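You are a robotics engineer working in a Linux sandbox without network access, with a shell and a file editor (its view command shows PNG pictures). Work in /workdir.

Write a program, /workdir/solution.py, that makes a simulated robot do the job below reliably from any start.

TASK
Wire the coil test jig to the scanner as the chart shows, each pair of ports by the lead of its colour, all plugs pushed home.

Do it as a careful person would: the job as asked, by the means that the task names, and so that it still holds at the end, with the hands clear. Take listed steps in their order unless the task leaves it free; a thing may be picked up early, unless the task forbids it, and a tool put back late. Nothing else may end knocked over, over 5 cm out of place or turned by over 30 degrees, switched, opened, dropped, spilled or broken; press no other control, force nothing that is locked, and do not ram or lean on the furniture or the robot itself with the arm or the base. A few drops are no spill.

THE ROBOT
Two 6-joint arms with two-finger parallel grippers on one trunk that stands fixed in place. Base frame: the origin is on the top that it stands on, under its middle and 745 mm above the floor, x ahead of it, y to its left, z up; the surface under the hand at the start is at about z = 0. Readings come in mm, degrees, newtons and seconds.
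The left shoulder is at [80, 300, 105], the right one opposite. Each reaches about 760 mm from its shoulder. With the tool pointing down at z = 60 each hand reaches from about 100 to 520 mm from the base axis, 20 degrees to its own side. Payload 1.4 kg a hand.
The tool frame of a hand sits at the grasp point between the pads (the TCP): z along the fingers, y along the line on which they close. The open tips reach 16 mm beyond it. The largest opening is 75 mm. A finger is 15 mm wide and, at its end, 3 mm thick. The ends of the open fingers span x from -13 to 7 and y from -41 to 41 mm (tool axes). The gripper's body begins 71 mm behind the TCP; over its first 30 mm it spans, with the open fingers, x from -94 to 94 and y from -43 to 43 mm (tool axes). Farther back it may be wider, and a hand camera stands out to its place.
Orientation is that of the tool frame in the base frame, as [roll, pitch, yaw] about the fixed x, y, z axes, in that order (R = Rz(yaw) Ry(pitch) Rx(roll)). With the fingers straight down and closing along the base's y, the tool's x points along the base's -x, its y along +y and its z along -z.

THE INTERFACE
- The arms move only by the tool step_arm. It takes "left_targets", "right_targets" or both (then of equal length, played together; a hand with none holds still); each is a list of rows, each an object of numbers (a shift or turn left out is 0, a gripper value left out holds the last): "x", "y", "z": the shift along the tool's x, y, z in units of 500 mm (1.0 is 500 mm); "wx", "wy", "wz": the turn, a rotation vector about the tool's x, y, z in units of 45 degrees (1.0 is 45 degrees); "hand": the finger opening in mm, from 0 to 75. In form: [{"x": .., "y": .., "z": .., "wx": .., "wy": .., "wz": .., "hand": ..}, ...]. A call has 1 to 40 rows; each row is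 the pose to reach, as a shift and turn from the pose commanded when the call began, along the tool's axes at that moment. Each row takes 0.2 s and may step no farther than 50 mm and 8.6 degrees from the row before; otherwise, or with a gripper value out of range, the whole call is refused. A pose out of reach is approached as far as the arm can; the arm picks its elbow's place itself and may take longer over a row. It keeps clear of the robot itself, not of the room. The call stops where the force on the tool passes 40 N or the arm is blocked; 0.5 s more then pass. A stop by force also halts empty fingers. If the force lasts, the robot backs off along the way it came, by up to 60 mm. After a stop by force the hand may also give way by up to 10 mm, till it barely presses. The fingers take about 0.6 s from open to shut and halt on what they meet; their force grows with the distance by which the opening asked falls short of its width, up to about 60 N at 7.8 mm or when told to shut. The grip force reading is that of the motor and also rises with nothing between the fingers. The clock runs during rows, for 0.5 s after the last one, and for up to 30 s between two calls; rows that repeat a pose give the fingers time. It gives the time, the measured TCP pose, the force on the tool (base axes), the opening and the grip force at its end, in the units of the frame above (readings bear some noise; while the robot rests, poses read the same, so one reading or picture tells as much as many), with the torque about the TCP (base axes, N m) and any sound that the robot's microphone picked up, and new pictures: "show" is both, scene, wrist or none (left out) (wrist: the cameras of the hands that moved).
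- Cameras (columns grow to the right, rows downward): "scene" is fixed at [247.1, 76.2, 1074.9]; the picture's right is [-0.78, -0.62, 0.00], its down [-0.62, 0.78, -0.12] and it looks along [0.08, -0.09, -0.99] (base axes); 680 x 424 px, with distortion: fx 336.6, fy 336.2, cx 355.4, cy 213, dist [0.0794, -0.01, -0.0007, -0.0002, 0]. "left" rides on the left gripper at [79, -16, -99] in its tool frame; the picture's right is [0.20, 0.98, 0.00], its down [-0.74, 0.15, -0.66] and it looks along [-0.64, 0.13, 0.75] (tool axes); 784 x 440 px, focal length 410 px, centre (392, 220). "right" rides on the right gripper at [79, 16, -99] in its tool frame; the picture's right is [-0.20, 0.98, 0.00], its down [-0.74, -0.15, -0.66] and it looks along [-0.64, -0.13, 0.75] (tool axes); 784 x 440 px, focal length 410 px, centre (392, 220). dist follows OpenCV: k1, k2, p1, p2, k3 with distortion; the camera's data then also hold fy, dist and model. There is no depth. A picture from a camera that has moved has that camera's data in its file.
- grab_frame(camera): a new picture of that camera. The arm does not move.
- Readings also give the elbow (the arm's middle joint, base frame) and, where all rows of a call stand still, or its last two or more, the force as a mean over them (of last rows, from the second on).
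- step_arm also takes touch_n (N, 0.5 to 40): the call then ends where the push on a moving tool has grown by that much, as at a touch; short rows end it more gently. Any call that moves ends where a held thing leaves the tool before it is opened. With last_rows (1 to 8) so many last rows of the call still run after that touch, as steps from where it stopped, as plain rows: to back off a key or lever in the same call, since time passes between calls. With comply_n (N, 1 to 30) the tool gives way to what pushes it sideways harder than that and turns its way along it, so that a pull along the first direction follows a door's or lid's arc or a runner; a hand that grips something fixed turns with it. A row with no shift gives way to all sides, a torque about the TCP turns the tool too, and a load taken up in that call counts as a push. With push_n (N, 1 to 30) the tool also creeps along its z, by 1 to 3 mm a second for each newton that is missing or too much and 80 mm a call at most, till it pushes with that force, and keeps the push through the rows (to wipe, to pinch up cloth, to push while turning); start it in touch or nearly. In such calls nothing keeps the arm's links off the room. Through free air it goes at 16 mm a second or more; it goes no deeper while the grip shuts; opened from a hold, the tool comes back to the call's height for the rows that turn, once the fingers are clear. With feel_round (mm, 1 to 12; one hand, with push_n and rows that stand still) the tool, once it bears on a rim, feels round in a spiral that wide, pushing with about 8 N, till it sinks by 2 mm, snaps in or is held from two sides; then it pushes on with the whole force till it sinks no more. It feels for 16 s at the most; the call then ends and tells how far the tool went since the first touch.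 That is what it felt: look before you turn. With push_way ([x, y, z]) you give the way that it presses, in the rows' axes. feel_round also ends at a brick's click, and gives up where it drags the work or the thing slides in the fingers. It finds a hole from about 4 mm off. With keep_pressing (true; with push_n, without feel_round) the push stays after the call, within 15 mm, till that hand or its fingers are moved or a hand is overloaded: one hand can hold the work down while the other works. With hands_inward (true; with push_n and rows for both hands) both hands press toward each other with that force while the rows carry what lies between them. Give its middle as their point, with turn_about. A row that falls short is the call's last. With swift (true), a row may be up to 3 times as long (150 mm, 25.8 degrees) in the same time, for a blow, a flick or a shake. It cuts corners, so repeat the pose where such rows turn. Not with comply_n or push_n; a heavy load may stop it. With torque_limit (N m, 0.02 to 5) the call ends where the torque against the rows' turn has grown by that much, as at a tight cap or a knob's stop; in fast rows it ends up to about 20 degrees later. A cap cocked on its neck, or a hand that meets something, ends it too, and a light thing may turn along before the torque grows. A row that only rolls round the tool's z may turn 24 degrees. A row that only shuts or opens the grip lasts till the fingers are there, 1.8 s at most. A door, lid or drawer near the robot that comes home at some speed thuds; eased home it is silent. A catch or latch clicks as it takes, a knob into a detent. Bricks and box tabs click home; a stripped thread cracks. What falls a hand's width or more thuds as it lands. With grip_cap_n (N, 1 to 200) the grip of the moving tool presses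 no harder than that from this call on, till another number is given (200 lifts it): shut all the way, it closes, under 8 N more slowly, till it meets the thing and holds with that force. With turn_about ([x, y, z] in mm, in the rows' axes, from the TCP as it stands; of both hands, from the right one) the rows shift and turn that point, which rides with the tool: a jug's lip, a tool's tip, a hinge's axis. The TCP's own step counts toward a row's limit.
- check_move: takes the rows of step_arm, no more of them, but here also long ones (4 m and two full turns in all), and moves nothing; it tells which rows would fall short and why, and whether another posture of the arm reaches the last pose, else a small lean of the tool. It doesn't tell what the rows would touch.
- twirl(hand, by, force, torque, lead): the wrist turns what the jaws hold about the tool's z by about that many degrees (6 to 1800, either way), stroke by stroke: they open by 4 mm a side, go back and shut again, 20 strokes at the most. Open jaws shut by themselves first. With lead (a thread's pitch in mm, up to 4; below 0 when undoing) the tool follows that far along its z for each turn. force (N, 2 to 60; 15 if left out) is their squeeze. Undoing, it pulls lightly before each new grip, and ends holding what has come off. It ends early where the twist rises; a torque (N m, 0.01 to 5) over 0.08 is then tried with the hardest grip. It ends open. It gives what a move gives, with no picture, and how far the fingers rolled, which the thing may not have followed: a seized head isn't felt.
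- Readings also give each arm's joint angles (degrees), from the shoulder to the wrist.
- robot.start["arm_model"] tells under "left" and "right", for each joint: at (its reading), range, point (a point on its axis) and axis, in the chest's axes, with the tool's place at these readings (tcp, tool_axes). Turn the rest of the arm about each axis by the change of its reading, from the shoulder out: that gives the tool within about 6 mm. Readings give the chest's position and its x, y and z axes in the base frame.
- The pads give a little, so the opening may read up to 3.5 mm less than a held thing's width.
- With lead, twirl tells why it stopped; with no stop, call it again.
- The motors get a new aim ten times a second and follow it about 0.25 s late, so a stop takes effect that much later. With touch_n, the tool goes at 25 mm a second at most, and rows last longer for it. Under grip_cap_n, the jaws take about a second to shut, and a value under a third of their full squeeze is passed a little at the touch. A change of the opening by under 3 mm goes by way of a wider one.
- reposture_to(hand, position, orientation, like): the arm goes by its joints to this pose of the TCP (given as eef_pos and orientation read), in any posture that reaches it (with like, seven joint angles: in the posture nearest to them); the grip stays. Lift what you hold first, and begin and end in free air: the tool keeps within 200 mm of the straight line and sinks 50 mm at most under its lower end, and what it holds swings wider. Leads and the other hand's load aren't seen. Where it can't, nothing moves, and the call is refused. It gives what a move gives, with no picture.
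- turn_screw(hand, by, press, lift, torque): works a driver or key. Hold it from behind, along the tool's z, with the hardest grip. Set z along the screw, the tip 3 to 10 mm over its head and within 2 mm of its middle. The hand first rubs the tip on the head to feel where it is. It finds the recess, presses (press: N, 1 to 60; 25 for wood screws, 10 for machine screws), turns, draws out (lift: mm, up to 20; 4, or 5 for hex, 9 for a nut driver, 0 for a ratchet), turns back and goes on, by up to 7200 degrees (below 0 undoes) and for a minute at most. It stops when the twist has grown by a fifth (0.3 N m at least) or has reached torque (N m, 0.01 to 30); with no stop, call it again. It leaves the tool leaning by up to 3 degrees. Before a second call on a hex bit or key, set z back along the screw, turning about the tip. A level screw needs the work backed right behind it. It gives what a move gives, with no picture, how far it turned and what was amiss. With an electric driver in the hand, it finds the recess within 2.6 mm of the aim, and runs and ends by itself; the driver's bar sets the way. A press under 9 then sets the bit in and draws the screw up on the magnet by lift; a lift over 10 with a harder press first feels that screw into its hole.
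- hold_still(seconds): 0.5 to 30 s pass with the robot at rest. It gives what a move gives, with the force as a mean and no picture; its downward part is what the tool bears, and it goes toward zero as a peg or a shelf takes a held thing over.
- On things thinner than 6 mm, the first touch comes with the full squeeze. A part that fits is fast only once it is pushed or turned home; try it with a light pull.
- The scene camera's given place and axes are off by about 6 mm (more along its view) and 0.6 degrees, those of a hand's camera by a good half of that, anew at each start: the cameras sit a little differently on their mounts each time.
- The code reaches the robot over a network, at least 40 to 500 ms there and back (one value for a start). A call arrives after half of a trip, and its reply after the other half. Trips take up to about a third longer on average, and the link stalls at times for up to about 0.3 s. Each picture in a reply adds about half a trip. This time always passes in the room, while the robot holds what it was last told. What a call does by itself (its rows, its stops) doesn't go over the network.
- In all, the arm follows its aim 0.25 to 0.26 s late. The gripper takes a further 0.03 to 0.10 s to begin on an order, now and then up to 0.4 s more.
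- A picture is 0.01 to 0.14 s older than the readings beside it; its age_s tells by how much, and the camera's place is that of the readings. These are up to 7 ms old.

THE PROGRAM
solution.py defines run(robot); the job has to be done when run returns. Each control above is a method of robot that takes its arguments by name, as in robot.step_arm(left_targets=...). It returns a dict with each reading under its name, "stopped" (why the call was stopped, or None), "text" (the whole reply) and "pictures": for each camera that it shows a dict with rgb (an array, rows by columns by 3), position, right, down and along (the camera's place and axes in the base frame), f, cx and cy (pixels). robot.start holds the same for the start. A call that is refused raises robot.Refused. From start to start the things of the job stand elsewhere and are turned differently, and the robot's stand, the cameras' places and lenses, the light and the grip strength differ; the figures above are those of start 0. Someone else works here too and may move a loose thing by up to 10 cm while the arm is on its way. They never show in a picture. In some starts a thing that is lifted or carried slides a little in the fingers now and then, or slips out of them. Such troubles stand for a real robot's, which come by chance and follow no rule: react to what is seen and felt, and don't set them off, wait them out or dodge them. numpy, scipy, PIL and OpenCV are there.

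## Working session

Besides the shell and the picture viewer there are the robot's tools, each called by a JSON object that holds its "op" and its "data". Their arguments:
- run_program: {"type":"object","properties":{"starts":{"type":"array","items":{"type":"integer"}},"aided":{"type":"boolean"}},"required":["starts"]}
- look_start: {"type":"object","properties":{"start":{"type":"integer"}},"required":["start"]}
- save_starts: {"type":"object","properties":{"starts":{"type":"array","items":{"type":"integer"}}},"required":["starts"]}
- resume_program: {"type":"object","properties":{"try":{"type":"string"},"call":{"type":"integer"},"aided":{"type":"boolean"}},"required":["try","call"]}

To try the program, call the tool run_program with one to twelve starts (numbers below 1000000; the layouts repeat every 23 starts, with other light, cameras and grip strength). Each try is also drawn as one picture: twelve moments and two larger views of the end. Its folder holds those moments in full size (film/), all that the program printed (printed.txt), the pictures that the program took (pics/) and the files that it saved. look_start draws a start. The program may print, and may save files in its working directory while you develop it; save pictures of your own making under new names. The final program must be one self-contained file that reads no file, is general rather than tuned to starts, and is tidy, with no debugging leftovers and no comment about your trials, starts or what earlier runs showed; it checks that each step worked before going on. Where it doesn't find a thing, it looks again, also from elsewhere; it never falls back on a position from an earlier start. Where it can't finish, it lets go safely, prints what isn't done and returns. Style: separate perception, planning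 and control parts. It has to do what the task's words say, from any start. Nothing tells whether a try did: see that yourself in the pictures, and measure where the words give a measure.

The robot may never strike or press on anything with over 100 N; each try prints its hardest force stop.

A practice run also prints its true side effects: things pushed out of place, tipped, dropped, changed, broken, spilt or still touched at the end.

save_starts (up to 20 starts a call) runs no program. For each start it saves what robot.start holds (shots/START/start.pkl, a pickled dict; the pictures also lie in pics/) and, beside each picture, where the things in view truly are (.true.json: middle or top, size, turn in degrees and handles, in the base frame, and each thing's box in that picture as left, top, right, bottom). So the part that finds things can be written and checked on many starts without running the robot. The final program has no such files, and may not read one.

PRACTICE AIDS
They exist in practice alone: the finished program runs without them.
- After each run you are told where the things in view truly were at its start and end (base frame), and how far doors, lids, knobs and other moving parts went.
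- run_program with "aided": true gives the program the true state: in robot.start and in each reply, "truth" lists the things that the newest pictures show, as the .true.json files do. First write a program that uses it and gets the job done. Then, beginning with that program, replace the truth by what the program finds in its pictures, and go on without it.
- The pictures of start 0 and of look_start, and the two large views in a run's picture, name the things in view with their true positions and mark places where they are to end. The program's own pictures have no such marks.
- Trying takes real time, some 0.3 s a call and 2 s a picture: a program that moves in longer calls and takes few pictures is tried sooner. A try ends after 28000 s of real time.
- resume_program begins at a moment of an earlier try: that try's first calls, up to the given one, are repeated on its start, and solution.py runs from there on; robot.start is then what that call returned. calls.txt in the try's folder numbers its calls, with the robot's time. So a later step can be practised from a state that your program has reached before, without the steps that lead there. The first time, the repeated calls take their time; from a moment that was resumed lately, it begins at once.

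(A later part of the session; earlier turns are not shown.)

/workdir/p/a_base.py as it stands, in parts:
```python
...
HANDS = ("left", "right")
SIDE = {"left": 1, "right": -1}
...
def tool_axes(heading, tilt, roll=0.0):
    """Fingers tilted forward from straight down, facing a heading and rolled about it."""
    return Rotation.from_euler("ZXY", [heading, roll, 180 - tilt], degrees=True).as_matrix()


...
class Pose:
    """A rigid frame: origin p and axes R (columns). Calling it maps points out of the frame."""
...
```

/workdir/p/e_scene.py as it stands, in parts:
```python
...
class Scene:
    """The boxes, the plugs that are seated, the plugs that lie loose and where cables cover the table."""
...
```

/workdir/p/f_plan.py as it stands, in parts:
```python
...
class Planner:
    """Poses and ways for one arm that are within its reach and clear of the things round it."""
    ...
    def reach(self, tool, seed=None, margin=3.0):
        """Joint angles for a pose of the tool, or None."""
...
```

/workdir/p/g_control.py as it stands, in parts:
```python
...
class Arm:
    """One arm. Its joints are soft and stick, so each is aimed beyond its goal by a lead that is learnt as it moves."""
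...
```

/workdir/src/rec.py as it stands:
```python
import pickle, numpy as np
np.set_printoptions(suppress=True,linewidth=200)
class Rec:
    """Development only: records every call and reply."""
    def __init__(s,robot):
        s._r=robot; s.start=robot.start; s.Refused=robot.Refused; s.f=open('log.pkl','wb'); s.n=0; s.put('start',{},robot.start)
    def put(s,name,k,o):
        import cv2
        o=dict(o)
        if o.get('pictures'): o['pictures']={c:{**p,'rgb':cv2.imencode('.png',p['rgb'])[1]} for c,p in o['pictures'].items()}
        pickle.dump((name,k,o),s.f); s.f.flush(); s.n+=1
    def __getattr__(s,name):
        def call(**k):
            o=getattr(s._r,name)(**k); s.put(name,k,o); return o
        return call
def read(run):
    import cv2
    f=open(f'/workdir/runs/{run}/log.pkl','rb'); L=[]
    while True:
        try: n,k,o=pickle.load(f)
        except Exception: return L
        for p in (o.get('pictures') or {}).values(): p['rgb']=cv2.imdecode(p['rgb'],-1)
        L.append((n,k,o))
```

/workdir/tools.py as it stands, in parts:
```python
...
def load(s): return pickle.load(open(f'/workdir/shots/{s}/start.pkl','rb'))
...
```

View /workdir/v/a.png

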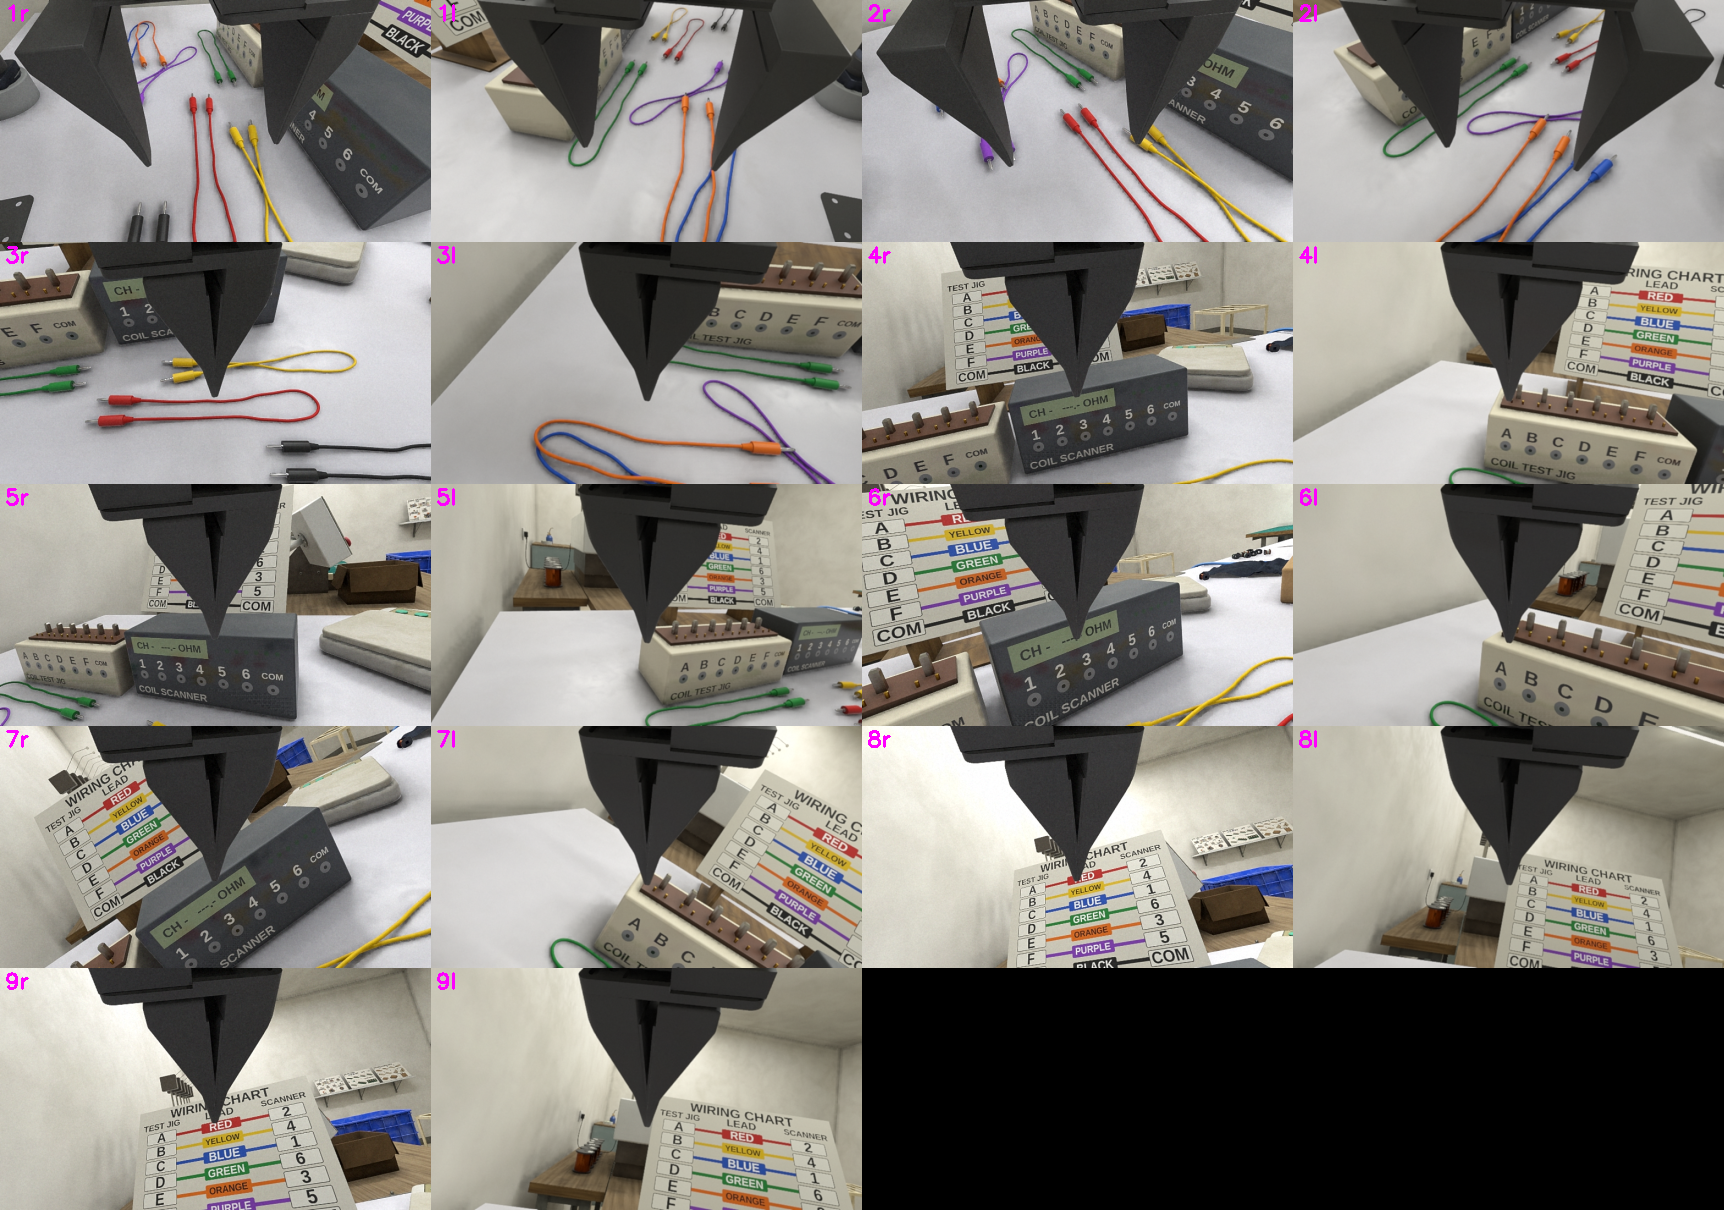

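```bash
cd /workdir; export OMP_NUM_THREADS=1; cat > t16.py <<'E'
from dev import *
from g_control import *
class R: 
    class Refused(Exception): pass
r=R(); r.start=load(0); A={h:Arm(r,h) for h in HANDS}
sc=Scene()
PL={h:Planner(A[h],A[o],sc) for h,o in zip(HANDS,HANDS[::-1])}
print(A['left'].model.chain.limits.T, A['left'].model.chain.points, A['left'].model.chain.axes,A['left'].q)
for p in [(280,300,160,-90,5),(270,330,190,-90,20),(270,330,160,-90,20),(300,330,190,-90,20),(330,300,190,-90,20),(330,260,200,-90,20),(330,260,170,-90,10),(230,200,150,-60,0),(250,200,150,0,0),(290,160,190,0,35),(300,300,190,-35,35),(350,130,150,20,35),(330,170,280,-15,60),(380,140,300,-10,55),(280,220,150,-90,0),(280,150,140,-90,0)]:
    print(p,[PL[h].reach(Pose((p[0],p[1]*SIDE[h],p[2]),tool_axes(p[3]*SIDE[h],p[4])),margin=-100) for h in HANDS])
E
python t16.py
```

```text
[[-148.  -88.    2.  -88.    2. -118.]
 [ 173.  118.  175.   88.  178.  118.]] [[ 60.  299.8  64.2]
 [ 80.  299.5 105.1]
 [190.3 298.3 345. ]
 [442.3 295.4 356.7]
 [481.3 295.  282.4]
 [441.6 295.1 247.4]] [[ 0.    0.   -1.  ]
 [ 0.01  1.    0.  ]
 [ 0.01  1.    0.  ]
 [ 0.01  1.    0.  ]
 [ 1.   -0.01 -0.01]
 [ 0.01  0.01  1.  ]] [ 0.63 24.75 76.38 79.26 89.39  0.84]
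(280, 300, 160, -90, 5) [array([  7.56, -10.49, 105.4 ,  84.43,  85.04, -82.41]), array([  7.65, -10.49, 105.41,  84.42,  85.05, -82.31])]
(270, 330, 190, -90, 20) [array([ -12.26,   -9.11,   96.92,   96.62,   70.47, -103.02]), array([ -12.18,   -9.15,   96.95,   96.59,   70.47, -102.93])]
(270, 330, 160, -90, 20) [array([ -12.26,  -10.53,  105.06,   89.89,   70.47, -103.02]), array([ -12.18,  -10.57,  105.1 ,   89.87,   70.47, -102.93])]
(300, 330, 190, -90, 20) [array([ -10.77,   -3.02,   91.52,   95.4 ,   70.36, -101.44]), array([ -10.69,   -3.06,   91.55,   95.37,   70.36, -101.36])]
(330, 300, 190, -90, 20) [array([ -3.32,   1.9 ,  86.61,  92.7 ,  70.03, -93.53]), array([ -3.25,   1.87,  86.64,  92.67,  70.03, -93.45])]
(330, 260, 200, -90, 20) [array([  5.15,   1.81,  84.34,  91.98,  70.08, -84.52]), array([  5.22,   1.8 ,  84.36,  91.95,  70.09, -84.44])]
(330, 260, 170, -90, 10) [array([ 11.37,   1.08,  92.11,  84.83,  80.19, -78.45]), array([ 11.44,   1.08,  92.11,  84.82,  80.2 , -78.38])]
(230, 200, 150, -60, 0) [array([ 35.68,  -7.55, 105.97,  81.58,  90.  , -24.32]), array([ 35.76,  -7.51, 105.94,  81.57,  90.  , -24.23])]
(250, 200, 150, 0, 0) [array([ 23.08,  -3.67, 102.49,  81.18,  89.99,  23.09]), array([ 23.18,  -3.65, 102.47,  81.18,  90.  ,  23.18])]
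(290, 160, 190, 0, 35) [array([ 39.31, -17.58, 107.64,  61.5 , 111.3 ,  33.85]), array([ 39.41, -17.52, 107.6 ,  61.5 , 111.35,  33.95])]
(300, 300, 190, -35, 35) [array([-10.14, -22.48, 110.41,  65.78,  66.01, -39.46]), array([-10.04, -22.52, 110.45,  65.75,  66.05, -39.35])]
(350, 130, 150, 20, 35) [array([ 39.05,   0.99, 100.04,  59.17, 119.46,  53.8 ]), array([ 39.13,   1.06,  99.98,  59.2 , 119.49,  53.88])]
(330, 170, 280, -15, 60) [array([ 32.82, -29.82, 108.86,  42.2 , 105.37,   9.13]), array([ 32.95, -29.78, 108.85,  42.19, 105.48,   9.21])]
(380, 140, 300, -10, 55) [array([ 33.68, -11.22,  88.55,  50.08, 109.21,  14.12]), array([ 33.78, -11.18,  88.51,  50.09, 109.28,  14.19])]
(280, 220, 150, -90, 0) [array([ 29.37,  -4.07, 102.87,  81.21,  90.  , -60.63]), array([ 29.45,  -4.05, 102.84,  81.21,  90.  , -60.55])]
(280, 150, 140, -90, 0) [array([ 41.37,   4.63,  96.39,  78.98,  90.  , -48.62]), array([ 41.43,   4.67,  96.35,  78.98,  90.  , -48.56])]
```

```bash
cd /workdir; cat src/arm1.py; ls runs/014_start4; cat runs/014_start4/printed.txt | head -70; cat runs/014_start4/solution.py 2>/dev/null | head -80
```

```text
from arm0 import *
KP=np.radians([80,80,80,10,10,10])
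def tipjac(a,tip,q=None):
    t,ax,pt=a.chain.frames(a.q if q is None else q)
    return np.vstack([np.radians(np.cross(ax,t(tip)-pt)).T,ax.T])
def give(a,tip,F): return np.degrees(tipjac(a,tip)[:3].T@np.array(F,float))/1000/KP
def aimq(a): return a.chain.inverse(a.command,a.q)
def sendq(a,qs,n=2,**k):
    poses=[]; last=a.command
    for q in qs:
        g=a.chain.forward(q); m=int(np.ceil(max(np.linalg.norm(g.p-last.p)/45,np.linalg.norm(rotvec(last.R.T@g.R))/8,1e-3)))
        poses+=[last.towards(g,(i+1)/m) for i in range(m)]; last=g
    return a.send(poses+[last]*n,**k)
def settle(a,tip,target,R,tol=0.5,tries=10,log=True,**k):
    """tip point to target; x loose"""
    extra=np.zeros(6); r=None; lastsign=np.zeros(6)
    for it in range(tries):
        e=target-a.pose(tip); w=rotvec(R@a.pose.R.T)
        if log: print('     settle',it,e.round(2),w.round(1))
        if np.hypot(e[1],e[2])<tol and abs(e[0])<1.2 and np.abs(w).max()<1.5: break
        J=tipjac(a,tip)
        W=np.array([0.4,1,1,.6,.6,.6])
        A=J*W[:,None]; b=np.r_[e,w]*W
        dq=np.linalg.solve(A.T@A+0.3*np.eye(6),A.T@b)
        act=np.abs(dq)*np.linalg.norm(A,axis=0)>0.25
        dq[:]=0; dq[act]=np.linalg.solve(A[:,act].T@A[:,act]+0.1*np.eye(act.sum()),A[:,act].T@b)
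        s=np.sign(dq); old=aimq(a); lead=old-a.q
        loaded=(s==lastsign)&(s!=0)
        new=np.where(loaded,old+dq,a.q+dq+s*a.play*0.8)
        new=np.where(act,new,a.q+0.3*np.clip(lead,-a.play,a.play))
        lastsign=s
        r=sendq(a,[new],n=2,**k)
    return r
calls.txt
film
film.png
log.pkl
pics
printed.txt
solution.py
left 29.7 goal [398.6  39.8  55.9] err [ 0.2  1.9 -0.4] [ 0.1  0.3 -0.2] dq [-0.3  -0.09  0.09  0.13 -0.34 -0.39] F [-3.1  2.4 -0.4] w 10.8 None
('OFF', [2, 0]) 45.5 tip [-2.3 -0.8  2. ] w [-0.4 -0.2  0.1] F [-3.0, 3.2, -0.9] 10.8 None []
(2, 0) 47.1 tip [-0.4  1.1  1.3] w [-0.4 -0.  -0. ] F [-4.3, 2.8, -0.3] 10.8 None []
(4, 0) 48.8 tip [0.8 0.8 0.5] w [-0.3 -0.  -0.1] F [-2.9, 3.2, -0.2] 10.8 None []
(6, 1) 50.3 tip [3.7 0.1 0.4] w [-0.4 -0.  -0.1] F [-4.5, 3.5, -1.7] 10.8 None []
(8, 2.5) 51.9 tip [5.7 0.6 0.5] w [-0.4 -0.1 -0. ] F [-5.9, 4.5, -1.3] 10.8 None [] [423.0, 42.0, 42.0] [35.0, 49.0] [[498.0, -60.0, 58.0]]
left 53.5 goal [401.3  38.5  56.4] err [-3.6  0.7 -5. ] [ 0.7  0.8 -0.3] dq [ 0.24  0.36  0.3   0.37 -0.11 -0.01] F [ 2.7 -2.  -0.3] w 10.8 None
left 54.8 goal [398.6  35.8  55.9] err [-2. -1. -1.] [ 0.   0.4 -0.2] dq [ 0.18  0.06 -0.03  0.32 -0.25  0.15] F [-0.5  1.9 -1.9] w 10.8 None
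('OFF', [-2, 0]) 70.5 tip [-3.3 -3.4 -0. ] w [-0.  -0.1 -0.2] F [-2.6, 3.1, -0.2] 10.8 None []
(2, 0) 72.1 tip [-0.5 -3.7 -0.1] w [-0.1  0.1 -0.3] F [-4.7, 3.3, -1.2] 10.8 None []
(4, 0) 73.7 tip [-0.4 -3.9 -0.4] w [ 0.   0.2 -0.5] F [-4.8, 2.9, 0.7] 10.8 None []
(6, 1) 75.2 tip [-0.  -3.7 -0.5] w [ 0.2  0.3 -0.6] F [-7.6, 3.8, 0.1] 10.8 None []
(8, 2.5) 76.7 tip [ 0.5 -3.4 -0.2] w [ 0.5  0.4 -1. ] F [-9.2, 3.4, 0.3] 10.8 None [] [417.0, 39.0, 42.0] [34.0, 49.0] [[498.0, -60.0, 58.0]]
left 78.4 goal [396.1  34.9  55.9] err [-3.8  0.9 -6. ] [ 0.8  1.  -0.3] dq [ 0.21  0.51  0.27  0.45 -0.2  -0.04] F [ 3.1 -2.3  0.3] w 10.8 None
left 79.7 goal [398.6  37.8  57.9] err [ 0.9  0.9 -1.7] [-0.   0.3  0.1] dq [-0.27  0.26 -0.06 -0.01 -0.27 -0.04] F [ 0.   0.  -1.4] w 10.8 None
('OFF', [0, 2]) 95.3 tip [-3.  -1.2  1.9] w [-0.1 -0.1 -0.1] F [-1.6, 2.8, -0.2] 10.8 None []
(2, 0) 96.8 tip [-0.5  0.1  1.7] w [-0.3 -0.1 -0.2] F [-3.5, 3.3, -0.2] 10.8 None []
(4, 0) 98.5 tip [0.2 1.  0.2] w [-0.1  0.1 -0.1] F [-3.1, 2.5, -1.4] 10.8 None []
(6, 1) 100.0 tip [3.2 0.2 0.4] w [-0.3 -0.  -0.2] F [-4.1, 2.8, -1.6] 10.8 None []
(8, 2.5) 101.7 tip [5.9 0.5 0.6] w [-0.2 -0.1 -0.1] F [-6.6, 5.0, -1.8] 10.8 None [] [423.0, 42.0, 42.0] [35.0, 49.0] [[498.0, -60.0, 58.0]]
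left 103.3 goal [401.5  38.4  56.5] err [-3.5  1.  -4.5] [ 0.6  0.9 -0.4] dq [ 0.13  0.28  0.26  0.47 -0.3  -0.1 ] F [ 3.  -2.5  0.2] w 10.8 None
left 104.8 goal [398.6  37.8  53.9] err [-2.8 -0.8 -2.4] [ 0.2  0.5 -0.1] dq [ 0.3   0.21  0.03  0.42 -0.06  0.31] F [ 2.  -2.6  0.6] w 10.8 None
('OFF', [0, -2]) 120.2 tip [-3.3 -0.7 -1.8] w [-0.1 -0.1  0.2] F [1.7, -1.4, -0.1] 10.8 None []
(2, 0) 121.9 tip [-0.7  0.1 -2.3] w [-0.2 -0.  -0. ] F [-3.8, 1.2, -1.0] 10.8 None []
(4, 0) 123.4 tip [-0.5 -0.1 -2.5] w [-0.2  0.1 -0.2] F [-3.3, 2.3, 0.5] 10.8 None []
(6, 1) 125.0 tip [-0.3  0.  -2.8] w [ 0.   0.3 -0.3] F [-6.9, 3.3, -0.2] 10.8 None []
(8, 2.5) 126.7 tip [ 0.2  0.4 -3. ] w [ 0.2  0.4 -0.3] F [-9.5, 4.1, 0.5] 10.8 None [] [417.0, 42.0, 39.0] [32.0, 46.0] [[498.0, -60.0, 58.0]]
left 128.2 goal [395.9  38.3  53.2] err [-3.9  2.  -7.2] [ 0.9  1.2 -0.3] dq [ 0.07  0.57  0.39  0.45 -0.32 -0.06] F [ 3.6 -2.2 -0.2] w 10.8 None
left 129.7 goal [398.6  40.8  55.9] err [ 1.5  1.2 -2.1] [0.2 0.3 0.1] dq [-0.31  0.44 -0.21  0.06 -0.15 -0.17] F [-1.   0.3 -2.1] w 10.8 None
('OFF', [3, 0]) 145.5 tip [-3.4  1.7 -0.1] w [-0.   0.1  0.1] F [-0.3, -0.4, -1.3] 10.8 None []
(2, 0) 147.1 tip [-1.2  2.8 -0.6] w [-0.1  0.1  0.1] F [-4.1, 1.8, -0.6] 10.8 None []
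(4, 0) 148.6 tip [-0.7  2.9 -1.1] w [-0.1  0.2 -0.1] F [-3.7, 3.0, -0.2] 10.8 None []
(6, 1) 150.3 tip [-0.   2.1 -2.1] w [ 0.2  0.6 -0.4] F [-7.4, 3.0, -0.1] 10.8 None []
(8, 2.5) 151.8 tip [ 0.5  2.5 -2.1] w [ 0.5  0.6 -0.6] F [-8.3, 3.6, 0.4] 10.8 None [] [417.0, 45.0, 40.0] [33.0, 48.0] [[498.0, -60.0, 58.0]]
left 153.4 goal [396.2  40.6  54.2] err [-4.4  0.7 -7. ] [ 0.8  1.  -0.2] dq [ 0.31  0.58  0.42  0.32 -0.09  0.15] F [ 2.9 -2.2  0. ] w 10.8 None
left 154.7 goal [398.6  34.8  55.9] err [-0.2 -2.3 -0.5] [-0.2 -0.2 -0.4] dq [ 0.2   0.05  0.19 -0.62 -0.12 -0.18] F [-2.4  3.8 -1. ] w 10.8 None
('OFF', [-3, 0]) 170.5 tip [-3.7 -4.8  0. ] w [-0.3 -0.2  0.1] F [-2.8, 2.3, -0.8] 10.8 None []
(2, 0) 172.0 tip [-1.2 -4.1  0.6] w [-0.6 -0.2  0.1] F [-3.0, 1.6, -0.3] 10.8 None []
(4, 0) 173.6 tip [-0.5 -3.3 -1.3] w [-0.4  0.1  0.1] F [-4.5, 3.5, -0.6] 10.8 None []
(6, 1) 175.2 tip [-0.1 -3.2 -1.2] w [-0.1  0.1 -0.4] F [-6.7, 3.9, 0.4] 10.8 None []
(8, 2.5) 176.8 tip [ 0.3 -2.8 -1.3] w [ 0.2  0.4 -0.5] F [-9.1, 4.3, 0.8] 10.8 None [] [417.0, 39.0, 41.0] [34.0, 48.0] [[498.0, -60.0, 58.0]]
left 178.4 goal [396.   35.3  54.9] err [-5.   1.5 -6.9] [ 0.9  1.1 -0.4] dq [ 0.26  0.4   0.57  0.39 -0.22 -0.  ] F [ 3.3 -3.1 -1.2] w 10.8 None
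left 179.8 goal [398.6  37.8  58.9] err [ 0.7  0.8 -2. ] [0.1 0.3 0.1] dq [-0.19  0.35 -0.13  0.1  -0.12  0.01] F [-0.5 -0.6 -2.3] w 10.8 None
('OFF', [0, 3]) 195.3 tip [-2.9 -0.6  3. ] w [ 0.  0. -0.] F [-0.2, 0.4, 0.0] 10.8 None []
(2, 0) 196.8 tip [-0.4  0.1  1.6] w [ 0.   0.3 -0.1] F [-3.9, 2.5, -1.4] 10.8 None []
(4, 0) 198.4 tip [ 1.3 -0.2  0.5] w [ 0.1  0.4 -0.1] F [-4.4, 1.9, -1.2] 11.0 None []
(6, 1) 200.0 tip [3.5 0.3 0.2] w [ 0.   0.5 -0.2] F [-4.0, 3.6, -1.2] 11.0 None []
(8, 2.5) 201.6 tip [5.  0.4 0.5] w [-0.1  0.3 -0.1] F [-5.3, 2.1, -1.0] 11.0 None [] [422.0, 43.0, 42.0] [35.0, 50.0] [[498.0, -60.0, 58.0]]
left 203.1 goal [400.7  38.2  56.6] err [-2.8  0.8 -5. ] [ 0.6  0.8 -0.3] dq [ 0.12  0.43  0.22  0.3  -0.19 -0.06] F [ 2.8 -2.8 -0.3] w 11.0 None
left 204.4 goal [398.6  37.8  52.9] err [-2.4  0.5 -4.9] [ 0.3  0.8 -0.3] dq [ 0.01  0.36  0.33  0.04 -0.47 -0.1 ] F [ 2.  -2.2  1. ] w 11.0 None
('OFF', [0, -3]) 220.1 tip [-3.2 -1.3 -2.9] w [ 0.   0.  -0.3] F [-0.8, 0.0, 0.3] 11.0 None []
(2, 0) 221.6 tip [-0.7 -0.7 -3.6] w [-0.1  0.2 -0.5] F [-4.4, 3.5, -0.1] 11.0 None []
(4, 0) 223.2 tip [-0.6 -0.7 -3.8] w [ 0.1  0.5 -0.7] F [-5.3, 2.8, -0.1] 11.0 None []
(6, 1) 224.7 tip [-0.3 -0.6 -3.7] w [ 0.2  0.5 -0.8] F [-6.0, 2.8, 0.3] 11.0 None []
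(8, 2.5) 226.2 tip [ 0.4 -0.2 -3.9] w [ 0.5  0.6 -1. ] F [-8.9, 4.9, 1.0] 11.0 None [] [417.0, 42.0, 38.0] [31.0, 46.0] [[498.0, -60.0, 58.0]]
left 227.8 goal [396.1  38.2  52.4] err [-3.3  1.4 -7.8] [ 0.9  1.2 -0.2] dq [ 0.11  0.86  0.16  0.48 -0.19 -0.  ] F [ 2.8 -2.8 -0.8] w 11.0 None
left 229.2 goal [398.6  37.8  59.9] err [ 1.   1.1 -2.7] [0.3 0.4 0.3] dq [-0.22  0.55 -0.29  0.27 -0.04  0.09] F [ 0.   0.5 -3.1] w 11.0 None
('OFF', [0, 4]) 245.0 tip [-3.2 -1.1  4.1] w [-0.2  0.1  0.1] F [1.1, -1.5, 0.2] 11.0 None []
(2, 0) 246.5 tip [-0.4 -0.7  4.1] w [-0.2  0.2 -0.1] F [-5.1, 3.9, 0.7] 11.0 None []
(4, 0) 248.0 tip [-0.4 -0.9  3.5] w [ 0.   0.5 -0.2] F [-5.2, 2.6, -1.2] 11.0 None []
(6, 1) 249.6 tip [-0.2 -1.   2.5] w [ 0.   0.7 -0.4] F [-5.3, 2.8, -0.4] 11.0 None []
(8, 2.5) 251.2 tip [ 0.6 -0.6  2.4] w [ 0.2  0.8 -0.8] F [-9.4, 3.7, -0.1] 11.0 None [] [417.0, 41.0, 45.0] [37.0, 52.0] [[498.0, -60.0, 58.0]]
left 252.8 goal [396.3  37.7  58.8] err [-4.1  1.6 -5.2] [ 0.8  1.1 -0.2] dq [ 0.15  0.37  0.21  0.75 -0.23  0.03] F [ 2.3 -2.2 -0.7] w 11.0 None
left 254.2 goal [398.6  37.8  51.9] err [-1.2  3.  -2.2] [0.2 0.4 0.4] dq [-0.19 -0.06  0.39  0.24  0.    0.28] F [-0.4  0.1  1.3] w 11.0 None
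('OFF', [0, -4]) 269.6 tip [-3.2 -0.7 -6. ] w [0.1 0.3 0. ] F [0.0, 1.0, -0.1] 11.0 None []
(2, 0) 271.2 tip [-0.7 -0.1 -6.8] w [ 0.2  0.5 -0.1] F [-5.2, 3.5, -0.9] 11.0 None []
(4, 0) 272.8 tip [-0.6 -0.2 -6.9] w [ 0.3  0.7 -0.3] F [-5.7, 3.5, -0.1] 11.0 None []
(6, 1) 274.4 tip [-0.1 -0.2 -6.8] w [ 0.4  0.8 -0.5] F [-6.8, 3.8, -0.1] 11.0 None []
(8, 2.5) 276.0 tip [ 0.4  0.1 -6.9] w [ 0.8  1.1 -0.7] F [-9.0, 3.2, 1.6] 11.0 None [] [417.0, 42.0, 36.0] [28.0, 43.0] [[498.0, -60.0, 58.0]]
left 277.6 goal [396.2  38.1  49.7] err [-1.7  1.2 -5.1] [ 0.7  1.  -0.3] dq [-0.07  0.67 -0.13  0.53 -0.36 -0.26] F [ 3.2 -2.8 -0.1] w 11.0 None
import sys; sys.path.insert(0,'/workdir/src')
from arm1 import *
from rec import Rec
import pickle
def tp(r): return max((t for t in r['truth'] if t['name']=='green plug'),key=lambda t:t['centre'][2])
def info(a,r,tag=''):
    print(tag,r['clock'],'tip',(a.pose(TIP)-port).round(1),'w',rotvec(a.pose.R@R0.T).round(1),'F',r['left_contact_force'],r['left_grip_width'],r['stopped'],[l for l in r['text'].split('\n') if not l.startswith(('left_','right_','chest','clock','left joints'))], *([tp(r)['centre'],tp(r)['foot_top_z'],[t['centre'] for t in r['truth'] if 'scanner' in t['name']]] if r.get('pictures') else []))
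port=np.array([447,43.9,42.])
def run(robot):
    global TIP,R0
    np.set_printoptions(precision=2)
    robot.start['arm_model']=pickle.load(open('/workdir/shots/4/start.pkl','rb'))['arm_model']
    robot=Rec(robot)
    a=Arm(robot,'left'); a.sync(); a.note(robot.hold_still(seconds=1))
    R0=tool_axes(0,42)
    C=R0.T@np.array([10.,0,-13.8])
    TIP=C+R0.T@(np.array([ 1.39,6.13,-0.1 ])+[28,0,0]); 
    for off in ([2,0],[-2,0],[0,2],[0,-2],[3,0],[-3,0],[0,3],[0,-3],[0,4],[0,-4],[4,0],[-4,0]):
        a.move(Pose(port+[-9,*off]-R0@TIP,R0))
        r=settle(a,TIP,port+[-2.5,*off],R0,log=False); info(a,a.reply,('OFF',off))
        q1=a.q.copy(); p1=a.pose
        for dx,F in ((2,0),(4,0),(6,1),(8,2.5)):
            q=a.chain.inverse(p1.shifted([dx,0,0]),q1)
            r=sendq(a,[q+np.sign(q-q1)*a.play*.9+give(a,TIP,[F,0,0])],**({'show':'wrist'} if F>2 else {})); info(a,r,(dx,F))
        a.move(a.pose.shifted([-12,0,0]))
```

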